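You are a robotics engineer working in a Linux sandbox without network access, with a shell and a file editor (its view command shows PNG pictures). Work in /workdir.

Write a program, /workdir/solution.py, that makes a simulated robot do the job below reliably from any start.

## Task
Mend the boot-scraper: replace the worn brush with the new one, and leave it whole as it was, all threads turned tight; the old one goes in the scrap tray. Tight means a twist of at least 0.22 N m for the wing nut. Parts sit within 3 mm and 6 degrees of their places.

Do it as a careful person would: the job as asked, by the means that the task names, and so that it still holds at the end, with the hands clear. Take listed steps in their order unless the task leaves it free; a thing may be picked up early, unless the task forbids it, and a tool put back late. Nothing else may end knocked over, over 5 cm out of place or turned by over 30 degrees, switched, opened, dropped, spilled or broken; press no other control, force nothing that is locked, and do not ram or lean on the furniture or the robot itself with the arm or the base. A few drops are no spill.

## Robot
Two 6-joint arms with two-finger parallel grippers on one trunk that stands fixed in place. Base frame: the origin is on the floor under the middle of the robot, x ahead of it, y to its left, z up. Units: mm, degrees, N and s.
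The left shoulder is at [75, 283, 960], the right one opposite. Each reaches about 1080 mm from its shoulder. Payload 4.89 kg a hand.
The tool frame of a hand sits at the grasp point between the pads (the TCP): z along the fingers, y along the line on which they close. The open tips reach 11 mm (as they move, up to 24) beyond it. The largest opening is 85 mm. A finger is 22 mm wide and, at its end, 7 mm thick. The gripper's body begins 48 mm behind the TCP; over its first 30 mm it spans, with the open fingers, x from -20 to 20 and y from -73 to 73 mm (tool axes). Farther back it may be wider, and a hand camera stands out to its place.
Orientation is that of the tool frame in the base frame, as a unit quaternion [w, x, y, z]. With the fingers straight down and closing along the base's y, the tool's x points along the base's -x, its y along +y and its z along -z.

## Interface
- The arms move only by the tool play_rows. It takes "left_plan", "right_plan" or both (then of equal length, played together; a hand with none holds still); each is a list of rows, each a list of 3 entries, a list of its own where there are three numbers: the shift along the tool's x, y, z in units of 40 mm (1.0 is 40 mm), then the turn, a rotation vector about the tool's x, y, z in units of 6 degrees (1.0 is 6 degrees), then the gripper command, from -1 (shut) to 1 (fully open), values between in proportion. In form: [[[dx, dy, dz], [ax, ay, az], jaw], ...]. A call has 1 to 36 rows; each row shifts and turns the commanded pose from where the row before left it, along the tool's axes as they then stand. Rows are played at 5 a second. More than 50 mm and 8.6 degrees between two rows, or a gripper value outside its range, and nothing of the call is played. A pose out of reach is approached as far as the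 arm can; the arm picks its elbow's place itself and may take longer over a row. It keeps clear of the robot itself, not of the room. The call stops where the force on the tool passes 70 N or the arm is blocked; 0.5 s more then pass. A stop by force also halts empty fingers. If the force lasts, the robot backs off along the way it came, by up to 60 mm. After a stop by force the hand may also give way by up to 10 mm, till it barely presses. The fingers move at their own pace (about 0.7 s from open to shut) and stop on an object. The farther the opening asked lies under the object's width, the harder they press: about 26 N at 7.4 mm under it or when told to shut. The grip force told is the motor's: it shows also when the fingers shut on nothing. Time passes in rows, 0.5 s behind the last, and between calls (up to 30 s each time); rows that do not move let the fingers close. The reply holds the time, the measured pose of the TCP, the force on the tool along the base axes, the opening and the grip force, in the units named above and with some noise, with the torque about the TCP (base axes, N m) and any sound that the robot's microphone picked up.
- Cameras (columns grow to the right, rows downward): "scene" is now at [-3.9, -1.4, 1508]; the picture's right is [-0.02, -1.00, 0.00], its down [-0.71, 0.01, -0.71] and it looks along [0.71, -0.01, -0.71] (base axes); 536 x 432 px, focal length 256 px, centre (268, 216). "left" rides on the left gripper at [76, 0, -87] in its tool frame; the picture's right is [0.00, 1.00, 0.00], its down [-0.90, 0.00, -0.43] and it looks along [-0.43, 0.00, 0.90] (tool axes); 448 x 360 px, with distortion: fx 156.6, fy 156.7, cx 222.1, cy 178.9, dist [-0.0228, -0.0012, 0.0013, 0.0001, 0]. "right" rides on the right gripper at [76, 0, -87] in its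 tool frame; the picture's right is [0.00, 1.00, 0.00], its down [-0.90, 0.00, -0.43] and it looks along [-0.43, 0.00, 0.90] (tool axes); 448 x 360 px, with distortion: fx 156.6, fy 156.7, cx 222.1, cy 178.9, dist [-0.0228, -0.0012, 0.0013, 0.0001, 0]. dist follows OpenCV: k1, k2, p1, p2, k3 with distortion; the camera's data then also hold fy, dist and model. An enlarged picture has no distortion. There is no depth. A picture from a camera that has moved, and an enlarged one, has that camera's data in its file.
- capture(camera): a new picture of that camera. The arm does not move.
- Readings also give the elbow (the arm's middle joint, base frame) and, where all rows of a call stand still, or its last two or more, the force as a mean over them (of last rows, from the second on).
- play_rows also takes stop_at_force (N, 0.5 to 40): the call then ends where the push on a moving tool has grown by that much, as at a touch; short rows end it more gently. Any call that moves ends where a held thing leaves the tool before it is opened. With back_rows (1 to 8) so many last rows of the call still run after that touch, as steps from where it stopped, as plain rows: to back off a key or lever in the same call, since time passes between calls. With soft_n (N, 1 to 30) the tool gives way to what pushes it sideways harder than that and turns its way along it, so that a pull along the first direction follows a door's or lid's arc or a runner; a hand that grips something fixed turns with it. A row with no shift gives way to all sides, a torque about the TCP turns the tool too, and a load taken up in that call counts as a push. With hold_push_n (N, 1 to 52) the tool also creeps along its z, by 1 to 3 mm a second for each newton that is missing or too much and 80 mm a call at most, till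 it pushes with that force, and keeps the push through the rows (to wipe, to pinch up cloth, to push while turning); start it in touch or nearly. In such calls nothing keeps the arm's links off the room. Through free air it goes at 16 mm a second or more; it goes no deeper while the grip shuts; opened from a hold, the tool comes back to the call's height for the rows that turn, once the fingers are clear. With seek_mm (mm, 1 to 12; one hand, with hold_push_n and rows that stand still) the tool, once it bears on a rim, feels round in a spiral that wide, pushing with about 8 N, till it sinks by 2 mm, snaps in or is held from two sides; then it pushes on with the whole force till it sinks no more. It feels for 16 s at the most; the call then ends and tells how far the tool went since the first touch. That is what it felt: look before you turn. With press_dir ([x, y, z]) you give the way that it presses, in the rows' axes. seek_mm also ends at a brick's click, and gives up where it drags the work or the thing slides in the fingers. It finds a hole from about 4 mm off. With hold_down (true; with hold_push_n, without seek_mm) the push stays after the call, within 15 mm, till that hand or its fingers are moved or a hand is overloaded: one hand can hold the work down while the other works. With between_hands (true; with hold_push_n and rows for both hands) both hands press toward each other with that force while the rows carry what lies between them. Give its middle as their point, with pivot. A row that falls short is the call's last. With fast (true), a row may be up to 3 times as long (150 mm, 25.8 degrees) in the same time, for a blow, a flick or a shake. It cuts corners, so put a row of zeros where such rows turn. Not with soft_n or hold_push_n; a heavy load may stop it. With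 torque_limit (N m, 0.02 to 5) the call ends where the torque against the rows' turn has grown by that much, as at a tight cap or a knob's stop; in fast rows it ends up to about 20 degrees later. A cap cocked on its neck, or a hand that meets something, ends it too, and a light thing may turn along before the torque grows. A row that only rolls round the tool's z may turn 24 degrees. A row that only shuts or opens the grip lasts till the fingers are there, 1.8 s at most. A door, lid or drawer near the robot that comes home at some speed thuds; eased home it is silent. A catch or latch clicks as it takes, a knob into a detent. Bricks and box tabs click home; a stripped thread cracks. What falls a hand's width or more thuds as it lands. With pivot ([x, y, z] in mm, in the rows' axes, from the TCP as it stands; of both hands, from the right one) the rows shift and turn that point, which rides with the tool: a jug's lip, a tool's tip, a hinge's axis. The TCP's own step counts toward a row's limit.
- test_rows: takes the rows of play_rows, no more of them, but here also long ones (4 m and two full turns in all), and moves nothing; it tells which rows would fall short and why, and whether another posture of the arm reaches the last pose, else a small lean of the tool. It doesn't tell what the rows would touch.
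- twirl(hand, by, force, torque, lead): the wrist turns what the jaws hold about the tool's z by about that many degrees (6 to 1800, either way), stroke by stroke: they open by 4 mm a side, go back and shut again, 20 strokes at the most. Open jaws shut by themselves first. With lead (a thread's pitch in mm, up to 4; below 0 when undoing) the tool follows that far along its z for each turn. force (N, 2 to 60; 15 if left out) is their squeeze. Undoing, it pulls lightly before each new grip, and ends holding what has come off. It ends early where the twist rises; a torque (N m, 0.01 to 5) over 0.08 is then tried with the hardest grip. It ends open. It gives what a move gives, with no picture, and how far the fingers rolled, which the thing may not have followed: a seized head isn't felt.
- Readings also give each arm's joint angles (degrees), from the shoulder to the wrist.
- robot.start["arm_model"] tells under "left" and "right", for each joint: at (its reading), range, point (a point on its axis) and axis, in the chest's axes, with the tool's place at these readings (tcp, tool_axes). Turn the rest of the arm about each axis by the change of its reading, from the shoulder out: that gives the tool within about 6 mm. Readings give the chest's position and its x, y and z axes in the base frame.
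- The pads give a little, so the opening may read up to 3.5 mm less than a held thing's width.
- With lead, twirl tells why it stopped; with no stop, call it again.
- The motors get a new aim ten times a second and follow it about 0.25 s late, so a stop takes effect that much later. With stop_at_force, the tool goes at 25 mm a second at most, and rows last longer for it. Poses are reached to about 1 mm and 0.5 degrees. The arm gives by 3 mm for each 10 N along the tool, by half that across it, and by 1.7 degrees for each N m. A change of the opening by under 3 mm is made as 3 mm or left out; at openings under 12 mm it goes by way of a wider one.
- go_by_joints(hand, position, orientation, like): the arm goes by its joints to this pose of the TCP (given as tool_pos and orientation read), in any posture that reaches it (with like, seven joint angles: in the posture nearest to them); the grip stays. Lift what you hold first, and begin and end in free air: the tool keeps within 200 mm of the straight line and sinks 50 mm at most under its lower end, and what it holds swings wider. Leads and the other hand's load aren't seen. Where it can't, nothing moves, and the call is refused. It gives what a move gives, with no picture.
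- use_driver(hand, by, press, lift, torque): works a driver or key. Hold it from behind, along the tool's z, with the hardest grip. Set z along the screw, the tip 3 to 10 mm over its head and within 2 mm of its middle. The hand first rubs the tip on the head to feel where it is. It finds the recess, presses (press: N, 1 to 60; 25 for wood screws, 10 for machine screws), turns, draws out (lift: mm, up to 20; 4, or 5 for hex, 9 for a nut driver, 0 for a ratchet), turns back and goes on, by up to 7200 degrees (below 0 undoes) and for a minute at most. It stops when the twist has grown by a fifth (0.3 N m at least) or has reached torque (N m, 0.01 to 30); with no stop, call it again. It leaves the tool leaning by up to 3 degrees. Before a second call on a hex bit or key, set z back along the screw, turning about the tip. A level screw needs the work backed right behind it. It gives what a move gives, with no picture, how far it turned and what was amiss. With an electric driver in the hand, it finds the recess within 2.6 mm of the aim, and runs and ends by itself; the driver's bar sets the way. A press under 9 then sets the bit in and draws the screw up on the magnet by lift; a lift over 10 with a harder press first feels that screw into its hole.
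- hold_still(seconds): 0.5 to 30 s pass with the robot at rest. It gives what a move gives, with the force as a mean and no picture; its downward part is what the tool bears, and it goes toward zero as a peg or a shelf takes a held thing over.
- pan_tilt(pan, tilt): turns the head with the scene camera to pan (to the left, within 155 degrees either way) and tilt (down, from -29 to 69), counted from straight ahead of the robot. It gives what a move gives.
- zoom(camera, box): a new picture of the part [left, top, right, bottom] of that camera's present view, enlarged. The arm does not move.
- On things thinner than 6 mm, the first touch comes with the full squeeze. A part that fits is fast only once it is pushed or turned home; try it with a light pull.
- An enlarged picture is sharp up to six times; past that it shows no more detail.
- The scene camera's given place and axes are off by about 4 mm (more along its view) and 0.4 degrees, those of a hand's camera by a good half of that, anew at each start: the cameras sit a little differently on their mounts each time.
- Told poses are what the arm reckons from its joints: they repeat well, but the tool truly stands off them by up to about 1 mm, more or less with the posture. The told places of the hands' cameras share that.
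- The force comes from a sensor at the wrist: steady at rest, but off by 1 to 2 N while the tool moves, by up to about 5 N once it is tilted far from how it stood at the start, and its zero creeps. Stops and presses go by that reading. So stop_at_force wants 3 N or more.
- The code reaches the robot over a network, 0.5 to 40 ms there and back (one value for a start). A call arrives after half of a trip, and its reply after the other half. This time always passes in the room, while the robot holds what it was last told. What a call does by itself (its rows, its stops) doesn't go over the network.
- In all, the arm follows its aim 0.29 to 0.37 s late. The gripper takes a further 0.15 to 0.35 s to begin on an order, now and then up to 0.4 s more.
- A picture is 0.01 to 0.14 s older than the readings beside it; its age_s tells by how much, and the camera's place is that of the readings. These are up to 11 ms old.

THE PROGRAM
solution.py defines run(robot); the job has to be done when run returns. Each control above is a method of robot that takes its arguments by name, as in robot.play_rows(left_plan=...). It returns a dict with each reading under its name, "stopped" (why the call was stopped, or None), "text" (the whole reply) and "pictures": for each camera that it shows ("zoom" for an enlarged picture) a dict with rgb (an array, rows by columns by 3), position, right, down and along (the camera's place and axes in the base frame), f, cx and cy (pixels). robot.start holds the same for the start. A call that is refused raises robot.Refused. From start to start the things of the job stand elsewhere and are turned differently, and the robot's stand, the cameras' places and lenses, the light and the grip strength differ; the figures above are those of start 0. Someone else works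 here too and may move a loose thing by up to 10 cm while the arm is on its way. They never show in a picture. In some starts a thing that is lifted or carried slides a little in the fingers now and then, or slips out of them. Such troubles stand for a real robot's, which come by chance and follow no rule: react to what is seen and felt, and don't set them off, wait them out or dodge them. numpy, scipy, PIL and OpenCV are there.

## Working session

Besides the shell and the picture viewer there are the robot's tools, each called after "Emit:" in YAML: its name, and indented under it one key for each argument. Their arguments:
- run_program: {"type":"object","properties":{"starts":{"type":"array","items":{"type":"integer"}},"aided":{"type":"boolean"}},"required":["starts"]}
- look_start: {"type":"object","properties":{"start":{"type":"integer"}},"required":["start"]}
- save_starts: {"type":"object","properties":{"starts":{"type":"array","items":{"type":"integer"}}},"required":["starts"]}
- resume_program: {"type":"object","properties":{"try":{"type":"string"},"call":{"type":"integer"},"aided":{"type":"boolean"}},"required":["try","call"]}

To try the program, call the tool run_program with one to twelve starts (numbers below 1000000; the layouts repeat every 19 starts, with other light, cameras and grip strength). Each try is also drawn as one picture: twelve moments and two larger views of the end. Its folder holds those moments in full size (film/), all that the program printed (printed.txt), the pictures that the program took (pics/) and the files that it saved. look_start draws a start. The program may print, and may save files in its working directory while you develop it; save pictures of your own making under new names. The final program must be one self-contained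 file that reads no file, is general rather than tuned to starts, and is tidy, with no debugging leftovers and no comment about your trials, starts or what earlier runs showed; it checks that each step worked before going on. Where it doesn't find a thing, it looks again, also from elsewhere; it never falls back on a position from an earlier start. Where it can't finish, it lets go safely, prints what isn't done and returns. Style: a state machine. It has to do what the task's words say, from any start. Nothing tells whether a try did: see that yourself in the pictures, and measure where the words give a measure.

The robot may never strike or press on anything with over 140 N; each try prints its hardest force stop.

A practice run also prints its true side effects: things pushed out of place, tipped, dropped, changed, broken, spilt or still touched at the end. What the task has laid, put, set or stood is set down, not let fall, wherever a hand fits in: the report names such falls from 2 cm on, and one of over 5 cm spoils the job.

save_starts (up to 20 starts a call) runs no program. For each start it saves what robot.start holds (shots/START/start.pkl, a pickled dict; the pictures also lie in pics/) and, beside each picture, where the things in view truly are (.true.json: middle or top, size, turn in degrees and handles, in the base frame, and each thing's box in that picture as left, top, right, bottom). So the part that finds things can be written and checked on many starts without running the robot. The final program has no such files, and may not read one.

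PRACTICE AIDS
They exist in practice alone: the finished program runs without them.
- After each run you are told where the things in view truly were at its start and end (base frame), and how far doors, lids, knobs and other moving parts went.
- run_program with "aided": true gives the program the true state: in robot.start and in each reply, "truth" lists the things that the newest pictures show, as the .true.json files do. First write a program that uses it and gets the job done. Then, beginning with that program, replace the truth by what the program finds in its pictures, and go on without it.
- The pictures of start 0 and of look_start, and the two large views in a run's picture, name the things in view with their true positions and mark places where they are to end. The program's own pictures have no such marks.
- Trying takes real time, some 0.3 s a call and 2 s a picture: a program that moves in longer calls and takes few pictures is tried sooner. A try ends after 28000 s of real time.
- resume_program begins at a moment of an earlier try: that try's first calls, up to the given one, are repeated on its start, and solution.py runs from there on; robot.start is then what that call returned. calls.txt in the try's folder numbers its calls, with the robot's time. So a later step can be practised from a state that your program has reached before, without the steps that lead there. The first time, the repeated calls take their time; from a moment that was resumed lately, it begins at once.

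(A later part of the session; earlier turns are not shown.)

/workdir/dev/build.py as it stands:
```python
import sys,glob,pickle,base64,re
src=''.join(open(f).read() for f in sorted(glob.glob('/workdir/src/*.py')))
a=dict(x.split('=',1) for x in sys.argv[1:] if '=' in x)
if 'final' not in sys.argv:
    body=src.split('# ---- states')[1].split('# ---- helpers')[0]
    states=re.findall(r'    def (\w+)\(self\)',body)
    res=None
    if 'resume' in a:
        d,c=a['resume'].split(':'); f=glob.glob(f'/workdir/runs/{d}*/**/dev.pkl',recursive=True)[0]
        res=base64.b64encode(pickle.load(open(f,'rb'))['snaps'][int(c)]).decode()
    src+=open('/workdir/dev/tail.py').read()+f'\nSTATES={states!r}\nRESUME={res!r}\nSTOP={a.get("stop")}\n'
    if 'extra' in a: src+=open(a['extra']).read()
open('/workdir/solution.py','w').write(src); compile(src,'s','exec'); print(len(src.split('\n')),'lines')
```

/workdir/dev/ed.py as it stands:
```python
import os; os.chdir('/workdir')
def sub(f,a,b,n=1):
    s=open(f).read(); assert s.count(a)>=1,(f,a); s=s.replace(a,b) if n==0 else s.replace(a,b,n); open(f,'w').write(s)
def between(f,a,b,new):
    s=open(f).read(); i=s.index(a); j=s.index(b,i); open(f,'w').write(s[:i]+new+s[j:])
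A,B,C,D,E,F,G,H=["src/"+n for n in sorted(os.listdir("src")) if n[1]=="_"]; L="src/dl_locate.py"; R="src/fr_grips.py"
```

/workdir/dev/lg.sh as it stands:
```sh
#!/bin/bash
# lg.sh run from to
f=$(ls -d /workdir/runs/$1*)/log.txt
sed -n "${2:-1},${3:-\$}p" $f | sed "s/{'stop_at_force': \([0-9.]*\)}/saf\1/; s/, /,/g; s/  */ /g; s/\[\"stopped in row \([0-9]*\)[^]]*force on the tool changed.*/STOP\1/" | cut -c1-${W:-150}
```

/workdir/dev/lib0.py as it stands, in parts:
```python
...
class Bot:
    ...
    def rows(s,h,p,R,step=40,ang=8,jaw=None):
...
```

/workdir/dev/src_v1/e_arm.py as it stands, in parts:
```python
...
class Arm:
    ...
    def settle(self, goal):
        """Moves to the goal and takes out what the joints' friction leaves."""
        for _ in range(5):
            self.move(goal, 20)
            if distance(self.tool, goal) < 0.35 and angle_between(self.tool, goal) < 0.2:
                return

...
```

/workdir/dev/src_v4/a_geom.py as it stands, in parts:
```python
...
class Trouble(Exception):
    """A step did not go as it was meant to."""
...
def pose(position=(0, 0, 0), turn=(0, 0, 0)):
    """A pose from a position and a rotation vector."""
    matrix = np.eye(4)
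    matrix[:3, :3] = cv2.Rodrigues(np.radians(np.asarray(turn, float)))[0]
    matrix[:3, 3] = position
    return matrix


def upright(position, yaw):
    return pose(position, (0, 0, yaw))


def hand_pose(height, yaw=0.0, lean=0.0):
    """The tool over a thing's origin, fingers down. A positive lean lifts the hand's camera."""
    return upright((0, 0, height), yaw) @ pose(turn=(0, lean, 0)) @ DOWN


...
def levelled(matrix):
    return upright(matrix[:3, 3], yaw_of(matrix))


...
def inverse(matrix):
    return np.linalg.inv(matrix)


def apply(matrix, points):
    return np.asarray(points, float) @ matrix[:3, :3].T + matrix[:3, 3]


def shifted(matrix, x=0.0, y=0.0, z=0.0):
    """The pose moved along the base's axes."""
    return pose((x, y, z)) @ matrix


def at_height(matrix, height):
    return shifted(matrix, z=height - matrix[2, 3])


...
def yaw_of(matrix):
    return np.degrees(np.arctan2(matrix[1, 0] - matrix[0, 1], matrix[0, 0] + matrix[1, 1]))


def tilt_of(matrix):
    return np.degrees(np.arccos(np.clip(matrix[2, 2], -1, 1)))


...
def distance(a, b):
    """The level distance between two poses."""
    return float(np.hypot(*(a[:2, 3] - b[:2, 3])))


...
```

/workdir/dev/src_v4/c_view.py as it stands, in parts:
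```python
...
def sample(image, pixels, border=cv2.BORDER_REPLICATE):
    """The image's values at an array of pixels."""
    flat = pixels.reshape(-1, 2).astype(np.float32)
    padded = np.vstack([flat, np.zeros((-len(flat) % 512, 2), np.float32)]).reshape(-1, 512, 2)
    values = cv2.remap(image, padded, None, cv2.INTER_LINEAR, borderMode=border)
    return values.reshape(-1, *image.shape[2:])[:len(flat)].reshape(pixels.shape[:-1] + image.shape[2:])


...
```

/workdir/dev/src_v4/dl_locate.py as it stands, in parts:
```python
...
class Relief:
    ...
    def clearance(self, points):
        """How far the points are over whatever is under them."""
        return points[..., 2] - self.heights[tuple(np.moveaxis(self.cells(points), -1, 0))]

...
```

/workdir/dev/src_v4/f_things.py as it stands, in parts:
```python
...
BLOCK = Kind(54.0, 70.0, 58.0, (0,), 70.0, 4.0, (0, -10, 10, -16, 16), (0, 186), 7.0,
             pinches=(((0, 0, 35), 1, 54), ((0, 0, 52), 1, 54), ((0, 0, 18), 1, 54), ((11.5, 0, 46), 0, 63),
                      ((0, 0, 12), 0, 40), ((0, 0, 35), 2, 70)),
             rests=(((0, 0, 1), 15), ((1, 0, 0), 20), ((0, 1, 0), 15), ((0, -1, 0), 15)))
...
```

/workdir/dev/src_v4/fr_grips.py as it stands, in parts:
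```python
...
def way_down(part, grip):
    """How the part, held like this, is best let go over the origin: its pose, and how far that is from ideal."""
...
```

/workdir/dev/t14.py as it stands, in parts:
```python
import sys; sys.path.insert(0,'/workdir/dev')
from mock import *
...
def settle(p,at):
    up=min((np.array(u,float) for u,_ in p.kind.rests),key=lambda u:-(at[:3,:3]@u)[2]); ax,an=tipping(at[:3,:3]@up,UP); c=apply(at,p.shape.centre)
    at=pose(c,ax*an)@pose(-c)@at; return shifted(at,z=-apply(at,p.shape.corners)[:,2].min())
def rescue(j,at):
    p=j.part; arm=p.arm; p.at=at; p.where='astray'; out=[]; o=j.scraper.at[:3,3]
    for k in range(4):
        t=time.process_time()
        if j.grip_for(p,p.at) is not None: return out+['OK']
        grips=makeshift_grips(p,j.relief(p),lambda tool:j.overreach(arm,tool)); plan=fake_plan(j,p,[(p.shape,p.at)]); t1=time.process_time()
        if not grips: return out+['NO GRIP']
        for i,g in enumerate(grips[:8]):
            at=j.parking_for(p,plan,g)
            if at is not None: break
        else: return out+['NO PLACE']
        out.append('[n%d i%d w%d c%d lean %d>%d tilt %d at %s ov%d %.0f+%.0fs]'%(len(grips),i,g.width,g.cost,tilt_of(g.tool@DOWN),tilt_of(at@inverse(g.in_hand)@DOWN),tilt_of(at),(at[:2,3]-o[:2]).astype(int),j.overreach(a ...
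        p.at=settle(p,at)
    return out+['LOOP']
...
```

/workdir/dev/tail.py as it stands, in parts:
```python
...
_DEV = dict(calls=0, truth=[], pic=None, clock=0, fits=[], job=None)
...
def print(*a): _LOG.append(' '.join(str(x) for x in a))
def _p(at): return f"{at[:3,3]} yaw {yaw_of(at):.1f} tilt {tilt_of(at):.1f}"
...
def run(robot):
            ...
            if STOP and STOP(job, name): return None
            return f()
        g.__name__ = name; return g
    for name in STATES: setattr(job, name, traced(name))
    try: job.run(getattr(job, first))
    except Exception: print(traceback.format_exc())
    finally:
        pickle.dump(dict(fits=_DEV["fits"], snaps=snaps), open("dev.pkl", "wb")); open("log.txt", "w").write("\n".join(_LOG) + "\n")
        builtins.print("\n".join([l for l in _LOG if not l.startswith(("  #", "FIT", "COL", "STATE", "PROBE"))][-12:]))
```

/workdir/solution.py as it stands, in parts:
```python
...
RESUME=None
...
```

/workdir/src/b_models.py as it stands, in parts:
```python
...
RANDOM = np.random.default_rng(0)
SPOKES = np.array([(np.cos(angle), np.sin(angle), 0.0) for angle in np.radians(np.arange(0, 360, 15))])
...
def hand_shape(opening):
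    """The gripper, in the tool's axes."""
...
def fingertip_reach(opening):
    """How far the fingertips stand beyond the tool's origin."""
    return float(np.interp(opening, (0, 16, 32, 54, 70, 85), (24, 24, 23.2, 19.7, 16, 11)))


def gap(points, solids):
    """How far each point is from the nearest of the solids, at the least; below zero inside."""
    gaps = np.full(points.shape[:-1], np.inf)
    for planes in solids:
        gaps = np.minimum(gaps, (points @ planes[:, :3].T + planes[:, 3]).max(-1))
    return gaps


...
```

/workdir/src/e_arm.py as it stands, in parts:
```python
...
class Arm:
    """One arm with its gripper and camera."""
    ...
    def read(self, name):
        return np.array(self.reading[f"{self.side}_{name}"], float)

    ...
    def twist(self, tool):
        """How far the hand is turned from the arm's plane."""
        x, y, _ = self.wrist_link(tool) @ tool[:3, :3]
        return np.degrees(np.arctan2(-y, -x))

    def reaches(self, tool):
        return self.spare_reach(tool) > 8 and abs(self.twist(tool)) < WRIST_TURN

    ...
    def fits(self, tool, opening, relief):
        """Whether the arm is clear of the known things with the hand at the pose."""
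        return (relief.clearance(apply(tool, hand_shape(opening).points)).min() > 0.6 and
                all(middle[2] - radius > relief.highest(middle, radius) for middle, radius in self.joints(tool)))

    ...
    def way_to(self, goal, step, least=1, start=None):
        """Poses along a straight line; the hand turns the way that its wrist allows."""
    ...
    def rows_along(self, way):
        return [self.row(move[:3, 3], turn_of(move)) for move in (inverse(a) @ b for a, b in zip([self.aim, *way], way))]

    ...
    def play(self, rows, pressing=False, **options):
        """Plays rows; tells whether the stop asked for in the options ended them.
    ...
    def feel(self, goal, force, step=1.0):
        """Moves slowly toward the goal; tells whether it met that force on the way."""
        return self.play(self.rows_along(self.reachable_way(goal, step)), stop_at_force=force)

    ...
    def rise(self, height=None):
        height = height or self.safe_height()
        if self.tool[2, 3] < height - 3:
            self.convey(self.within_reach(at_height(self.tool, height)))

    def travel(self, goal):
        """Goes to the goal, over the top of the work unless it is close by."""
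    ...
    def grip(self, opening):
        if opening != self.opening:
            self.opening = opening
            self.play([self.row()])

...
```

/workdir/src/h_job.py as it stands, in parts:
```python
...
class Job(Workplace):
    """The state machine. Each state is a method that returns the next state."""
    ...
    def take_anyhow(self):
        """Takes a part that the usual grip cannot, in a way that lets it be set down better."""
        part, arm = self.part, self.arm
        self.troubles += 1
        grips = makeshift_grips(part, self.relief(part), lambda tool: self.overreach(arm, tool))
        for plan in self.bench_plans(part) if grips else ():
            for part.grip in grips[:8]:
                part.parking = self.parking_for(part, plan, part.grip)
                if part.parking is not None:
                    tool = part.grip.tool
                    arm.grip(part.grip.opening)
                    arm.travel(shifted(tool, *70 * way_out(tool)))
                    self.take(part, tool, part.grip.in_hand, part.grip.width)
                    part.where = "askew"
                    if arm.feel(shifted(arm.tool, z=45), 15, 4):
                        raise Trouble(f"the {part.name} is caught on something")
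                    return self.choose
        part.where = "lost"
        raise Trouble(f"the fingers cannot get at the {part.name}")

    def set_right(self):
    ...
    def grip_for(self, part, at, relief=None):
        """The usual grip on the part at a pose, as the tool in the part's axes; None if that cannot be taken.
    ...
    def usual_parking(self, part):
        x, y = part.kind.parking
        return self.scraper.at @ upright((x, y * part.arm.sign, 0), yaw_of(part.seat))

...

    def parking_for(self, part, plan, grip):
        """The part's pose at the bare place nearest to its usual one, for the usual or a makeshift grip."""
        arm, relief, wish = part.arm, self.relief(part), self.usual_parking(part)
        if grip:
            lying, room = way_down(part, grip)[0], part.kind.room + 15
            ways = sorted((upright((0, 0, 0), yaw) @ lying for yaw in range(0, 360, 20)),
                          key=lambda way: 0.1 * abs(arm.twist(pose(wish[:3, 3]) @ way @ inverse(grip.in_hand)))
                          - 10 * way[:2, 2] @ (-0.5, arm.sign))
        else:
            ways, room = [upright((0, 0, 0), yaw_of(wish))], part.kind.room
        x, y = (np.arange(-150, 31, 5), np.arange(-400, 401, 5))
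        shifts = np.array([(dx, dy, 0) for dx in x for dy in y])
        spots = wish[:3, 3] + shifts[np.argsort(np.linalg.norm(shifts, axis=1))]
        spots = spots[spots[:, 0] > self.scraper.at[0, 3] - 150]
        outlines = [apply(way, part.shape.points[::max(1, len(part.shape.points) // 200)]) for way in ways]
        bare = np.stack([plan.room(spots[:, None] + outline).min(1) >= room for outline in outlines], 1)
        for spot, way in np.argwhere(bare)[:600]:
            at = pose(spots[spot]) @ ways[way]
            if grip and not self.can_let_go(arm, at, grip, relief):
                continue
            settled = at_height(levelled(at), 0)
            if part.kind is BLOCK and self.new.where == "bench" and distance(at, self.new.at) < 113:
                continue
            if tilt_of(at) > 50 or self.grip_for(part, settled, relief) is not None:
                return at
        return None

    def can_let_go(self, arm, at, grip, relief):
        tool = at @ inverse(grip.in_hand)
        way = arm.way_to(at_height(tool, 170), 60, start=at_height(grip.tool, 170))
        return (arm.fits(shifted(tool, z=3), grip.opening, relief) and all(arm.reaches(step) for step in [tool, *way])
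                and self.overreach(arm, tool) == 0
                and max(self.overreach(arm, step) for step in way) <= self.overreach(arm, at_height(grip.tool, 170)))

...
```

```bash
cd /workdir && cat > /tmp/e.py <<'EOF'
import sys; sys.path.insert(0,'/workdir/dev')
from ed import *
between(H,'    def parking_for(','    def can_let_go(','''    def parking_for(self, part, plan, grip):
        """The part's pose at the bare place nearest to its usual one, for the usual or a makeshift grip.

        What cannot be stood up at once is laid in front of the scraper, with its top toward the robot.
        """
        arm, relief, wish = part.arm, self.relief(part), self.usual_parking(part)
        ways, room = [upright((0, 0, 0), yaw_of(wish))], part.kind.room
        if grip:
            lying, room = way_down(part, grip)[0], room + 15
            if lying is None:
                return None
            ways = sorted((upright((0, 0, 0), yaw) @ lying for yaw in range(0, 360, 20)),
                          key=lambda way: abs(arm.twist(pose(wish[:3, 3]) @ way @ inverse(grip.in_hand))))
            if tilt_of(lying) > 50:
                wish = self.scraper.at @ pose((-145, 120 * arm.sign, 0))
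                ways = [way for way in ways if way[:2, 2] @ (-0.7, -0.7 * arm.sign) > 0.7]
        shifts = np.array([(x, y, 0) for x in range(-150, 31, 5) for y in range(-400, 401, 5)])
        spots = wish[:3, 3] + shifts[np.argsort(np.linalg.norm(shifts, axis=1))]
        spots = spots[spots[:, 0] > self.scraper.at[0, 3] - 150]
        outlines = [apply(way, part.shape.points[::max(1, len(part.shape.points) // 200)]) for way in ways]
        bare = np.stack([plan.room(spots[:, None] + outline).min(1) >= room for outline in outlines], 1)
        for spot, way in np.argwhere(bare)[:600]:
            at = pose(spots[spot]) @ ways[way]
            if grip and not self.can_let_go(arm, at, grip, relief):
                continue
            if part.kind is BLOCK and self.new.where == "bench" and distance(at, self.new.at) < 113:
                continue
            if tilt_of(at) > 50 or self.grip_for(part, at_height(levelled(at), 0), relief) is not None:
                return at
        return None

''')
sub(H,'''        part.where = "lost"
        raise Trouble(f"the fingers cannot get at the {part.name}")
''','''        return self.draw_out

    def draw_out(self):
        """Draws a part that the fingers cannot get round toward the open, under their shut tips."""
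        part, arm = self.part, self.arm
        tool, shift = way_to_draw(part, self.relief(part), self.scraper.at[0, 3] - 160)
        part.where = "lost"
        if tool is None:
            raise Trouble(f"the fingers cannot get at the {part.name}")
        arm.grip(0.0)
        arm.travel(shifted(tool, z=12))
        if arm.feel(shifted(tool, z=-6), 3):
            arm.play(arm.rows_along(arm.way_to(shifted(arm.tool, *shift), 2)), hold_push_n=4)
        arm.rise()
        return self.choose
''')
open(R,'a').write('''def way_to_draw(part, relief, least_x):
    """The shut hand on top of the part, and the shift that takes both furthest into the open."""
    arm, points = part.arm, apply(part.at, part.shape.points)
    middle, tips = points.mean(0), hand_shape(0).solids[::2]
    shifts = [shift for shift in 35 * SPOKES if middle[0] + shift[0] > least_x and
              all(relief.clearance(points + share * shift).min() > min(relief.clearance(points).min(), 0) - 2
                  for share in (0.3, 0.6, 1))]
    around = middle + np.concatenate([(part.shape.radius + gap) * SPOKES for gap in (5, 15, 25, 35)])
    shifts.sort(key=lambda shift: (relief.clearance(around + shift) < -0.5 * middle[2]).sum() + RANDOM.uniform(0, 4))
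    for shift, aside, yaw in itertools.product(shifts[:4], (0, 5, 10, 15), (0, 30, -30, 60, -60, 90)):
        tool = pose(middle + aside * shift / 35) @ hand_pose(0, yaw)
        under = gap(apply(inverse(tool), points) * (1, 1, 0), tips) < 0
        if under.any():
            tool = at_height(tool, points[under, 2].max() + fingertip_reach(0))
            if all(arm.reaches(at) and arm.fits(at, 0, relief) for at in (tool, shifted(tool, *shift))):
                return tool, shift
    return None, None


''')
EOF
python3 /tmp/e.py && sed -i 's/for gap in (5, 15, 25, 35)/for more in (5, 15, 25, 35)/; s/(part.shape.radius + gap)/(part.shape.radius + more)/' src/fr_grips.py && python3 - <<'EOF'
import re
f='/workdir/dev/t14.py'; s=open(f).read()
s=s.replace("if not grips: return out+['NO GRIP']","""if not grips:
            tool,sh=way_to_draw(p,j.relief(p),o[0]-160)
            if tool is None: return out+['NO GRIP']
            out.append('draw%s'%sh[:2].round()); p.at=settle(p,shifted(p.at,*sh)); continue""").replace("range(4)","range(5)")
open(f,'w').write(s)
EOF
cd dev && OMP_NUM_THREADS=1 python3 t14.py | sed 's/ ov0//g; s/wing //; s/side //' | cut -c1-250
```

```text
10 left nut tilt 87 [-73 170   7] [n10 i0 w22 c37 lean 12>18 tilt 107 at [-134  121] 0+0s] [n60 i0 w40 c59 lean 60>42 tilt 15 at [-67 194] 1+1s] OK
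10 right nut tilt 117 [ -74 -264   12] draw[18. 30.] [n47 i0 w40 c23 lean 0>0 tilt 117 at [-135 -123] 1+0s] [n59 i1 w40 c59 lean 59>41 tilt 15 at [ -67 -200] 1+2s] OK
10 right brush tilt 89 [-136  -98   26] [n86 i0 w63 c31 lean 30>59 tilt 0 at [   3 -202] 3+1s] OK
10 new brush tilt 0 [-58 -91  50] OK
13 left nut tilt 0 [-33 174   0] [n12 i0 w16 c24 lean 0>0 tilt 0 at [-85 195] 0+0s] OK
13 right nut tilt 118 [ -55 -197   12] [n14 i2 w22 c43 lean 6>12 tilt 102 at [-134 -121] 0+1s] [n62 i0 w40 c59 lean 60>42 tilt 14 at [ -72 -200] 1+0s] OK
13 right brush tilt 79 [-19 -83  81] [n119 i0 w54 c24 lean 40>43 tilt 0 at [-110 -242] 5+1s] OK
14 left nut tilt 0 [-84 194   0] OK
14 right nut tilt 0 [ -71 -184    0] OK
14 right brush tilt 0 [   1 -107   29] OK
14 left brush tilt 89 [-142  150   21] [n115 i0 w54 c32 lean 60>29 tilt 0 at [ 11 411] 5+1s] OK
14 new brush tilt 0 [ -59 -329    0] OK
7 left nut tilt 179 [-132  174   21] [n25 i2 w40 c28 lean 12>40 tilt 127 at [-135  127] 0+1s] [n46 i0 w40 c54 lean 42>60 tilt 14 at [-87 193] 1+1s] OK
7 right nut tilt 90 [-122 -153    7] [n50 i0 w40 c49 lean 29>60 tilt 0 at [ -65 -200] 1+0s] OK
8 left nut tilt 117 [-13 234  12] [n2 i0 w40 c34 lean 2>0 tilt 116 at [-135  123] 0+0s] [n59 i0 w40 c59 lean 59>42 tilt 15 at [-77 193] 1+1s] OK
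8 right nut tilt 49 [ -28 -214    6] draw[-25.  25.] OK
8 right brush tilt 15 [-47 -98  47] [n16 i0 w63 c15 lean 6>9 tilt 0 at [-124 -240] 1+1s] OK
8 new brush tilt 97 [-124 -143   29] [n58 i0 w42 c27 lean 6>65 tilt 25 at [ -25 -406] 2+1s] OK
9 left nut tilt 118 [-167  149   12] [n71 i0 w40 c59 lean 60>43 tilt 15 at [-72 193] 1+1s] OK
9 right nut tilt 0 [ -85 -196    0] OK
9 right brush tilt 89 [-136  -96   27] [n86 i0 w63 c31 lean 30>59 tilt 0 at [   3 -197] 3+1s] OK
9 worn brush tilt 61 [-25 169  61] [n135 i0 w42 c36 lean 0>65 tilt 25 at [-20 428] 4+1s] OK
9 new brush tilt 4 [ -71 -255    8] OK
['[n15 i0 w54 c24 lean 0>0 tilt 0 at [ -20 -400] 1+1s]', 'OK']
```

```bash
cd /workdir && cat dev/x4all.py | tail -12; cat > dev/drop.py <<'EOF'

# ---- dev: made drops. DROPS: {(part name, goal): path length}
import random
_play0 = Arm.play
_DROP = dict(path=0.0, part=None)
def _play(arm, rows, pressing=False, **options):
    job = _DEV['job']
    if arm.held is not _DROP['part']: _DROP.update(part=arm.held, path=0.0)
    key = arm.held and (arm.held.name, job.goal)
    if key in DROPS and arm.held.where == 'hand' and 'hold_push_n' not in options:
        for k, row in enumerate(rows):
            step = 40 * np.linalg.norm(row[0])
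            if _DROP['path'] + step >= DROPS[key]:
                share = (DROPS[key] - _DROP['path']) / step; del DROPS[key]
                held, arm.held = arm.held, None
                _play0(arm, (rows[:k] + [[[share * v for v in row[0]], [share * v for v in row[1]], row[2]]]), pressing, **options)
                arm.grip(min(85, arm.width + 22)); print(f"DROP {key} at {_p(arm.tool @ held.in_hand)}")
                held.at, held.where = arm.tool @ held.in_hand, "lost"
                raise Trouble(f"the {held.name} left the fingers")
            _DROP['path'] += step
    return _play0(arm, rows, pressing, **options)
Arm.play = _play
_init0 = Job.__init__
def _init(s, r):
    _init0(s, r); _DEV['job'] = s
    if not RESUME:
        seed = int(abs(_DEV_seed(r)) * 10); plan_drops(random.Random(seed + SALT))
    print('DROPS', {k[0] + '>' + k[1]: round(v) for k, v in DROPS.items()})
def _DEV_seed(r): return r.start['left_tool_pos'][0] + 7 * r.start['right_tool_pos'][1]
Job.__init__ = _init
DROPS = {}
SALT = 1
def plan_drops(r):
    keys = [(f'{s} {n}', g) for s in ('left', 'right') for n in ('wing nut', 'side brush') for g in ('bench', 'seat')] + [('worn brush', 'tray'), ('new brush', 'seat')]
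    for k in r.sample(keys, 5):
        DROPS[k] = r.uniform(*{'nut': {'bench': (20, 270), 'seat': (20, 260)}, 'ush': {'bench': (60, 290), 'seat': (30, 230), 'tray': (70, 480)}}[k[0][-3:]][k[1]]) if k[0] != 'new brush' else r.uniform(40, 420)
EOF
sed -i 's/\]\[-12:\]))/][-22:]))/; s/"STATE", "PROBE"/"STATE", "PROBE", "DROP"/' dev/tail.py; python3 dev/build.py extra=dev/drop.py
```

```text
        c = np.array(cands[0]['centre']) - (0, 0, 740); r = np.linalg.norm(cands[0]['size']) / 2
        pts = c + r * np.vstack([np.eye(3), -np.eye(3)]) * (1, 1, 0.5 if r > 100 else 1)
        for dx, dy in ((0, -110), (-130, 0), (0, 110)):
            go(c[0] + dx, c[1] + dy, max(160, cands[0]['foot_top_z'][1] - 740 + 40)); case['close'].append(rec(arm.look(pts, 12)))
        part.at = pose(c)
    things = [job.scraper, job.tray, job.worn, job.new, *job.blocks.values(), *job.nuts.values()]
    case['known'] = {t.name: (getattr(t, 'where', None), None if t.at is None else t.at.copy()) for t in things}
    _CASES.append(case); pickle.dump(_CASES, open('cases.pkl', 'wb'))
    job.agenda.pop(0); part.where = 'gone'; job.troubles = 0
    return None if part is job.new else job.choose
_recover.__name__ = 'recover'
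Job.recover = _recover
2157 lines
```

Emit:
run_program:
  starts: [3,16,17,18]
  aided: true

```text
start 3: the program ran to its end; ended at 1304 s after 756 calls; force stops 0; side effects: none; picture: runs/020_start3/film.png
truly, at the start (base frame, mm): new brush middle [883.0, -195.0, 761.0], turned 176.0 degrees; side brush middle [885.0, 143.0, 805.0], turned -90.0 degrees; side brush middle [885.0, -43.0, 805.0], turned 90.0 degrees; wing nut middle [885.0, 155.0, 851.0], turned -90.0 degrees; wing nut middle [885.0, -55.0, 851.0], turned -90.0 degrees; worn brush middle [885.0, 50.0, 773.0], turned -90.0 degrees; boots scrap top [905.0, 350.0, 744.0], turned 0.0 degrees
truly, at the end (base frame, mm): new brush middle [886.0, 50.0, 773.0], turned -90.0 degrees; side brush middle [885.0, 143.0, 805.0], turned -90.0 degrees; side brush middle [885.0, -43.0, 805.0], turned 90.0 degrees; wing nut middle [945.0, 210.0, 751.0], turned 166.0 degrees; wing nut middle [825.0, -140.0, 751.0], turned 0.0 degrees; worn brush middle [907.0, 353.0, 765.0], turned 180.0 degrees; boots scrap top [905.0, 350.0, 744.0], turned 0.0 degrees
lay_down: the left wing nut left the fingers
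lay_down: the right side brush left the fingers
lay_down: the left side brush left the fingers
take_anyhow: the fingers met something beside the new brush
put_on: the left wing nut left the fingers
take_anyhow: the fingers did not get the left wing nut
draw_out: the fingers cannot get at the left wing nut
draw_out: the fingers cannot get at the left wing nut
draw_out: the fingers cannot get at the left wing nut
Not done: left wing nut to the seat; right wing nut to the seat

start 16: the program ran to its end; ended at 1701 s after 898 calls; force stops 0; side effects: none; picture: runs/020_start16/film.png
truly, at the start (base frame, mm): new brush middle [772.0, -332.0, 761.0], turned 178.0 degrees; side brush middle [785.0, -7.0, 805.0], turned -90.0 degrees; side brush middle [785.0, -193.0, 805.0], turned 90.0 degrees; wing nut middle [785.0, 5.0, 851.0], turned -90.0 degrees; wing nut middle [785.0, -205.0, 851.0], turned -90.0 degrees; worn brush middle [785.0, -100.0, 773.0], turned -90.0 degrees; boots scrap top [805.0, 200.0, 744.0], turned 0.0 degrees; boot-scraper base middle [772.0, -100.0, 793.0], turned -90.0 degrees
truly, at the end (base frame, mm): new brush middle [786.0, -102.0, 773.0], turned -90.0 degrees; side brush middle [787.0, -8.0, 805.0], turned -91.0 degrees; side brush middle [785.0, -194.0, 805.0], turned 90.0 degrees; wing nut middle [786.0, 4.0, 851.0], turned 115.0 degrees; wing nut middle [784.0, -206.0, 851.0], turned -72.0 degrees; worn brush middle [807.0, 202.0, 765.0], turned 0.0 degrees; boots scrap top [805.0, 200.0, 744.0], turned 0.0 degrees
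lay_down: the right wing nut left the fingers
lay_down: the worn brush left the fingers
put_on: the new brush left the fingers
put_on: the right side brush left the fingers
put_on: the left side brush left the fingers
The left wing nut is tight: 0.41 N m.
The right wing nut is tight: 0.47 N m.
Done: the new brush is in, both wing nuts are tight and the worn brush is in the scrap tray.

start 17: the program ran to its end; ended at 1242 s after 616 calls; force stops 0; side effects: none; picture: runs/020_start17/film.png
truly, at the start (base frame, mm): new brush middle [865.0, -232.0, 761.0], turned -159.0 degrees; side brush middle [785.0, 93.0, 805.0], turned -90.0 degrees; side brush middle [785.0, -93.0, 805.0], turned 90.0 degrees; wing nut middle [785.0, 105.0, 851.0], turned -90.0 degrees; wing nut middle [785.0, -105.0, 851.0], turned -90.0 degrees; worn brush middle [785.0, 0.0, 773.0], turned -90.0 degrees; boots scrap top [805.0, 300.0, 744.0], turned 0.0 degrees; boot-scraper base middle [772.0, 0.0, 793.0], turned -90.0 degrees
truly, at the end (base frame, mm): new brush middle [866.0, -235.0, 761.0], turned -157.0 degrees; side brush middle [785.0, 183.0, 775.0], turned -89.0 degrees; side brush middle [665.0, -161.0, 775.0], turned 90.0 degrees; wing nut middle [718.0, 199.0, 751.0], turned 0.0 degrees; wing nut middle [717.0, -207.0, 751.0], turned -19.0 degrees; worn brush middle [764.0, 399.0, 761.0], turned -1.0 degrees; boots scrap top [806.0, 298.0, 744.0], turned 1.0 degrees
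lay_down: the right side brush left the fingers
lay_down: the left side brush left the fingers
pick_up: the left side brush is not where it was left
lay_down: the worn brush left the fingers
lay_down: the scrap tray is not to be seen
lay_down: the scrap tray is not to be seen
lay_down: the scrap tray is not to be seen
lay_down: the scrap tray is not to be seen
lay_down: the scrap tray is not to be seen
lay_down: the scrap tray is not to be seen
lay_down: the scrap tray is not to be seen
lay_down: the scrap tray is not to be seen
Not done: worn brush to the tray; new brush to the seat; right side brush to the seat; left side brush to the seat; left wing nut to the seat; right wing nut to the seat

start 18: the program ran to its end; ended at 740 s after 453 calls; force stops 0; side effects: none; picture: runs/020_start18/film.png
truly, at the start (base frame, mm): new brush middle [811.0, -298.0, 761.0], turned -100.0 degrees; side brush middle [835.0, 93.0, 805.0], turned -90.0 degrees; side brush middle [835.0, -93.0, 805.0], turned 90.0 degrees; wing nut middle [835.0, 105.0, 851.0], turned -90.0 degrees; wing nut middle [835.0, -105.0, 851.0], turned -90.0 degrees; worn brush middle [835.0, 0.0, 773.0], turned -90.0 degrees; boots scrap top [855.0, 300.0, 744.0], turned 0.0 degrees; boot-scraper base middle [822.0, 0.0, 793.0], turned -90.0 degrees
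truly, at the end (base frame, mm): new brush middle [811.0, -298.0, 761.0], turned -100.0 degrees; side brush middle [835.0, 94.0, 805.0], turned -90.0 degrees; side brush middle [948.0, -296.0, 767.0], turned 92.0 degrees; wing nut middle [771.0, 200.0, 751.0], turned 0.0 degrees; wing nut middle [759.0, -190.0, 751.0], turned 0.0 degrees; worn brush middle [835.0, 0.0, 773.0], turned -90.0 degrees; boots scrap top [855.0, 300.0, 744.0], turned 0.0 degrees
lay_down: the left wing nut left the fingers
lay_down: the right side brush left the fingers
draw_out: the fingers cannot get at the right side brush
draw_out: the fingers cannot get at the right side brush
Not done: right side brush to the bench; left side brush to the bench; worn brush to the tray; new brush to the seat; right side brush to the seat; left side brush to the seat; left wing nut to the seat; right wing nut to the seat
```

```bash
cd /workdir; for r in 020_start3 020_start16 020_start17 020_start18; do echo == $r; grep -n "STATE [^c]\|^[a-z_]*:\|^DROP" runs/$r/log.txt | sed 's/ call \([0-9]*\) t.*/@\1/; s/^[0-9]*:STATE //' | cut -c1-130 | awk '/@/{printf "%s ",$0; next}{print "\n  " $0}' | grep -v "left the fingers" | cut -c1-420 | tail -n 14; echo; done
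```

```text
== 020_start3
recover@318 search@320 take_anyhow@337 set_right@345 search@353 take_anyhow@372 set_right@381 search@390 find_parking@409 pick_up@411 lay_down@419 pick_up@431 lay_down@451 take_anyhow@464 
  597:take_anyhow: the fingers met something beside the new brush
recover@470 search@472 take_anyhow@490 set_right@498 search@506 pick_up@525 put_on@538 slide_down@545 pick_up@564 put_on@575 slide_down@583 pick_up@599 put_on@610 slide_down@618 pick_up@633 put_on@645 
  843:DROP ('left wing nut', 'seat') at [885.94 241.39  97.06] yaw -0.8 tilt 1.9

recover@650 search@652 take_anyhow@666 
  877:take_anyhow: the fingers did not get the left wing nut
recover@673 search@675 take_anyhow@689 draw_out@689 
  905:draw_out: the fingers cannot get at the left wing nut
recover@689 search@690 take_anyhow@702 draw_out@702 
  930:draw_out: the fingers cannot get at the left wing nut
recover@702 search@703 take_anyhow@715 draw_out@715 search@721 take_anyhow@735 draw_out@735 search@741 take_anyhow@755 draw_out@755 
  1015:draw_out: the fingers cannot get at the left wing nut
give_up@755 

== 020_start16

recover@196 search@198 find_parking@212 pick_up@214 lay_down@225 find_parking@240 pick_up@242 lay_down@254 pick_up@267 lay_down@287 
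  352:DROP ('worn brush', 'tray') at [805.83 173.94 116.46] yaw -90.1 tilt 0.5

recover@289 search@291 take_anyhow@309 draw_out@315 search@321 take_anyhow@340 draw_out@346 search@352 take_anyhow@371 draw_out@377 search@383 pick_up@402 lay_down@412 pick_up@426 put_on@439 
  559:DROP ('new brush', 'seat') at [ 782.24 -176.38  115.99] yaw -90.2 tilt 0.1

recover@445 search@447 take_anyhow@465 set_right@473 search@481 take_anyhow@500 set_right@508 search@517 pick_up@536 put_on@548 slide_down@554 pick_up@571 put_on@582 
  761:DROP ('right side brush', 'seat') at [ 665.18 -271.68   48.5 ] yaw 89.9 tilt 0.1

recover@584 search@586 take_anyhow@604 set_right@612 search@620 pick_up@639 put_on@649 slide_down@657 pick_up@673 put_on@684 
  892:DROP ('left side brush', 'seat') at [786.18 101.68  31.7 ] yaw -89.8 tilt 0.1

recover@686 search@688 pick_up@706 put_on@716 slide_down@724 pick_up@739 put_on@751 start_thread@759 screw_on@763 tighten@803 pick_up@817 put_on@829 start_thread@837 screw_on@841 tighten@881 finish@897 

== 020_start17
  676:lay_down: the scrap tray is not to be seen
recover@531 lay_down@533 
  696:lay_down: the scrap tray is not to be seen
recover@544 lay_down@546 
  716:lay_down: the scrap tray is not to be seen
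recover@557 lay_down@559 
  736:lay_down: the scrap tray is not to be seen
recover@570 lay_down@572 
  756:lay_down: the scrap tray is not to be seen
recover@583 lay_down@585 
  776:lay_down: the scrap tray is not to be seen
recover@596 lay_down@598 
  796:lay_down: the scrap tray is not to be seen
give_up@609 

== 020_start18

  1:DROPS {'left side brush>bench': 161, 'worn brush>tray': 74, 'left wing nut>bench': 90, 'right wing nut>seat': 223, 'right side b
survey@0 learn_camera@4 find_parking@24 reach_nut@26 unscrew@32 lay_down@86 
  106:DROP ('left wing nut', 'bench') at [835.74 192.73 113.3 ] yaw -0.0 tilt 0.2

recover@90 search@92 find_parking@106 pick_up@108 lay_down@116 learn_camera@131 find_parking@149 reach_nut@151 unscrew@157 lay_down@211 find_parking@227 pick_up@230 lay_down@242 
  294:DROP ('right side brush', 'bench') at [ 830.55 -190.15   49.26] yaw 89.5 tilt 0.3

recover@247 search@249 take_anyhow@267 draw_out@273 search@279 take_anyhow@298 draw_out@304 
  368:draw_out: the fingers cannot get at the right side brush
recover@304 search@305 take_anyhow@322 draw_out@328 search@334 take_anyhow@353 draw_out@359 
  439:draw_out: the fingers cannot get at the right side brush
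recover@359 search@360 take_anyhow@378 draw_out@384 search@390 take_anyhow@409 draw_out@415 search@421 take_anyhow@440 draw_out@446 give_up@452 
```

```bash
cd /workdir && W=165 dev/lg.sh 020_start3 836 905 | grep -v "^FIT.*q0.[0-4]\|^ #[0-9]* .* l0.[0-9] .*w8[45]" | cut -c1-150 | uniq -w 40; echo; W=165 dev/lg.sh 020_start18 290 368 | grep -v "^FIT.*q0.[0-4]\|^ #[0-9]* .* l0.[0-9] .*w8[45]" | cut -c1-150 | uniq -w 30
```

```text
STATE choose call 645 t1135.4 left wing nut>seat cpu 56
STATE put_on call 645 t1135.4 left wing nut>seat cpu 56
 #646 t1138.1 l n4 {'stop_at_force': np.float64(4.5)} p[820.1,249.6,816.1] y-89.9 l0.1 F[0.1,0.1,-0.6] T[-0.01,0.0,-0.03] w39.7 
FIT pic647 nut q0.83 [819.72 249.37 48.86] yaw 179.6 tilt 2.0 | T wing nut [820.0,250.0] z49.0 y-180.0 t0
 #648 t1143.5 l n23 {'stop_at_force': np.float64(4.511993321579303)} p[885.6,241.0,815.7] y89.6 l0.2 F[0.1,0.8,-0.1] T[-0.13,0.01,-0.03] w39.7 
 #649 t1146.0 l n4 {'stop_at_force': np.float64(4.5)} p[885.6,241.2,864.2] y89.6 l0.2 F[0.1,0.8,-0.3] T[-0.09,0.0,-0.04] w39.7 
 #650 t1147.3 l n1 p[885.6,241.2,864.3] y89.6 l0.2 F[0.1,0.9,0.1] T[-0.11,0.01,-0.03] w61.5 ['heard: thud']
DROP ('left wing nut','seat') at [885.94 241.39 97.06] yaw -0.8 tilt 1.9
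put_on: the left wing nut left the fingers
STATE recover call 650 t1147.3 left wing nut>seat cpu 56
 #651 t1148.5 l n1 p[885.6,241.2,864.2] y89.6 l0.2 F[0.0,0.7,0.1] T[-0.09,-0.01,-0.02] w81.7 
 #652 t1150.4 l n6 saf15 p[885.8,241.3,891.0] y89.6 l0.2 F[0.2,0.3,0.2] T[-0.05,0.01,-0.01] w81.7 
STATE choose call 652 t1150.4 left wing nut>seat cpu 56
STATE search call 652 t1150.4 left wing nut>seat cpu 56
STATE choose call 666 t1169.2 left wing nut>seat cpu 59
STATE take_anyhow call 666 t1169.2 left wing nut>seat cpu 59
 #669 t1174.8 l n1 p[859.8,247.5,912.6] y0.0 l0.0 F[-0.2,0.3,0.4] T[-0.05,-0.01,-0.01] w52.5 
 #670 t1178.8 l n17 p[934.4,232.1,890.9] y-84.5 l23.9 F[-0.4,0.3,1.4] T[0.0,-0.01,0.05] w52.5 
 #671 t1180.1 l n3 p[934.7,232.2,838.3] y-84.5 l23.9 F[-0.3,-0.3,1.3] T[0.11,0.01,0.05] w52.5 
 #672 t1183.8 l n15 saf10 p[934.7,232.0,767.6] y-84.5 l23.9 F[-0.5,0.7,1.3] T[-0.05,-0.01,0.06] w52.5 
 #673 t1185.6 l n1 p[935.0,231.6,772.6] y-84.4 l24.1 F[-1.3,0.6,10.2] T[-0.01,0.1,-0.01] w15.5 
take_anyhow: the fingers did not get the left wing nut
STATE recover call 673 t1185.6 left wing nut>seat cpu 60
 #674 t1187.3 l n1 p[934.9,231.7,772.5] y-84.4 l24.0 F[-0.1,0.4,1.6] T[0.02,0.03,0.01] w35.3 
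 #675 t1193.0 l n25 saf15 p[934.4,230.9,888.5] y-84.4 l24.0 F[-0.3,-0.2,0.6] T[0.05,-0.01,0.02] w35.7 
STATE choose call 675 t1193.0 left wing nut>seat cpu 60
STATE search call 675 t1193.0 left wing nut>seat cpu 60
 #676 t1194.6 l n1 p[934.4,230.9,888.4] y-84.4 l24.0 F[-0.4,-0.1,0.7] T[0.04,-0.03,0.04] w85.3 
 #677 t1195.8 l n2 p[934.2,230.9,903.8] y-84.4 l24.0 F[-0.6,0.5,1.3] T[0.0,-0.03,0.04] w85.3 
STATE choose call 689 t1211.1 left wing nut>seat cpu 63
STATE take_anyhow call 689 t1211.1 left wing nut>seat cpu 63
STATE draw_out call 689 t1211.1 left wing nut>seat cpu 63
draw_out: the fingers cannot get at the left wing nut

 #244 t415.2 r n5 {'stop_at_force': np.float64(4.5)} p[835.4,-192.1,847.5] y89.7 l0.6 F[0.6,-0.6,-1.5] T[0.07,0.11,0.01] w54.1 
FIT pic245 block q0.83 [ 835.95 -191.95 49.26] yaw 89.5 tilt 0.3 | T side brush [836.0,-181.0] z49.0 y90.0 t0
 #246 t416.2 r n1 {'stop_at_force': np.float64(4.541514008090661)} p[830.0,-190.4,847.5] y89.7 l0.6 F[0.8,-0.7,-1.7] T[0.09,0.16,0.01] w54.1 
 #247 t417.4 r n1 p[830.0,-190.3,847.5] y89.7 l0.6 F[0.6,-0.6,-0.8] T[0.09,0.12,0.0] w76.6 
DROP ('right side brush','bench') at [ 830.55 -190.15 49.26] yaw 89.5 tilt 0.3
lay_down: the right side brush left the fingers
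STATE recover call 247 t417.4 right side brush>bench cpu 14
STATE choose call 249 t421.2 right side brush>bench cpu 14
STATE search call 249 t421.2 right side brush>bench cpu 14
FIT pic259 block q0.76 [ 899.53 -185.99 27.42] yaw 91.4 tilt 89.6 mount [-1.09 0.02 -2.5 -0.08 -0.08 0.22]
STATE choose call 267 t441.8 right side brush>bench cpu 17
STATE take_anyhow call 267 t441.8 right side brush>bench cpu 17
STATE draw_out call 273 t452.8 right side brush>bench cpu 24
 #274 t457.2 r n1 p[812.0,-124.3,945.1] y0.0 l0.1 F[0.2,-0.3,-0.8] T[0.04,0.04,0.01] w0.0 
 #275 t458.9 r n5 p[927.5,-179.6,890.9] y0.0 l0.1 F[-0.1,-0.4,-0.5] T[0.05,0.02,0.0] w0.0 
 #276 t460.2 r n3 p[936.9,-177.2,830.7] y0.0 l0.1 F[0.8,-1.1,-0.4] T[0.15,0.13,0.01] w0.0 
 #277 t464.1 r n18 saf3 p[936.9,-177.3,818.2] y0.0 l0.1 F[-0.1,-0.6,0.0] T[0.09,0.01,0.03] w0.0 STOP17
 #278 t468.4 r n18 {'hold_push_n': 4} p[946.4,-210.4,817.9] y0.0 l0.3 F[0.4,1.9,4.3] T[0.13,0.18,0.0] w0.0 
 #279 t469.7 r n3 p[937.3,-213.0,888.0] y0.0 l0.1 F[0.5,0.1,-0.9] T[-0.02,0.1,-0.01] w0.0 
STATE choose call 279 t469.7 right side brush>bench cpu 24
STATE search call 279 t469.7 right side brush>bench cpu 24
FIT pic290 block q0.72 [ 908.95 -219.13 27.16] yaw 91.1 tilt 89.9 mount [-1.09 0.02 -2.5 -0.08 -0.08 0.22]
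FIT pic290 block q0.75 [ 909.08 -219.13 27.1 ] yaw 91.2 tilt 89.6 mount [-1.09 0.02 -2.5 -0.08 -0.08 0.22]
FIT pic290 block q0.74 [ 909.08 -219.12 27.1 ] yaw 91.2 tilt 89.6 mount [-1.09 0.02 -2.5 -0.08 -0.08 0.22]
FIT pic290 block q0.73 [ 908.99 -219.12 27.13] yaw 91.1 tilt 89.8 mount [-1.09 0.02 -2.5 -0.08 -0.08 0.22]
STATE choose call 298 t490.8 right side brush>bench cpu 27
STATE take_anyhow call 298 t490.8 right side brush>bench cpu 27
STATE draw_out call 304 t502.9 right side brush>bench cpu 35
draw_out: the fingers cannot get at the right side brush
```

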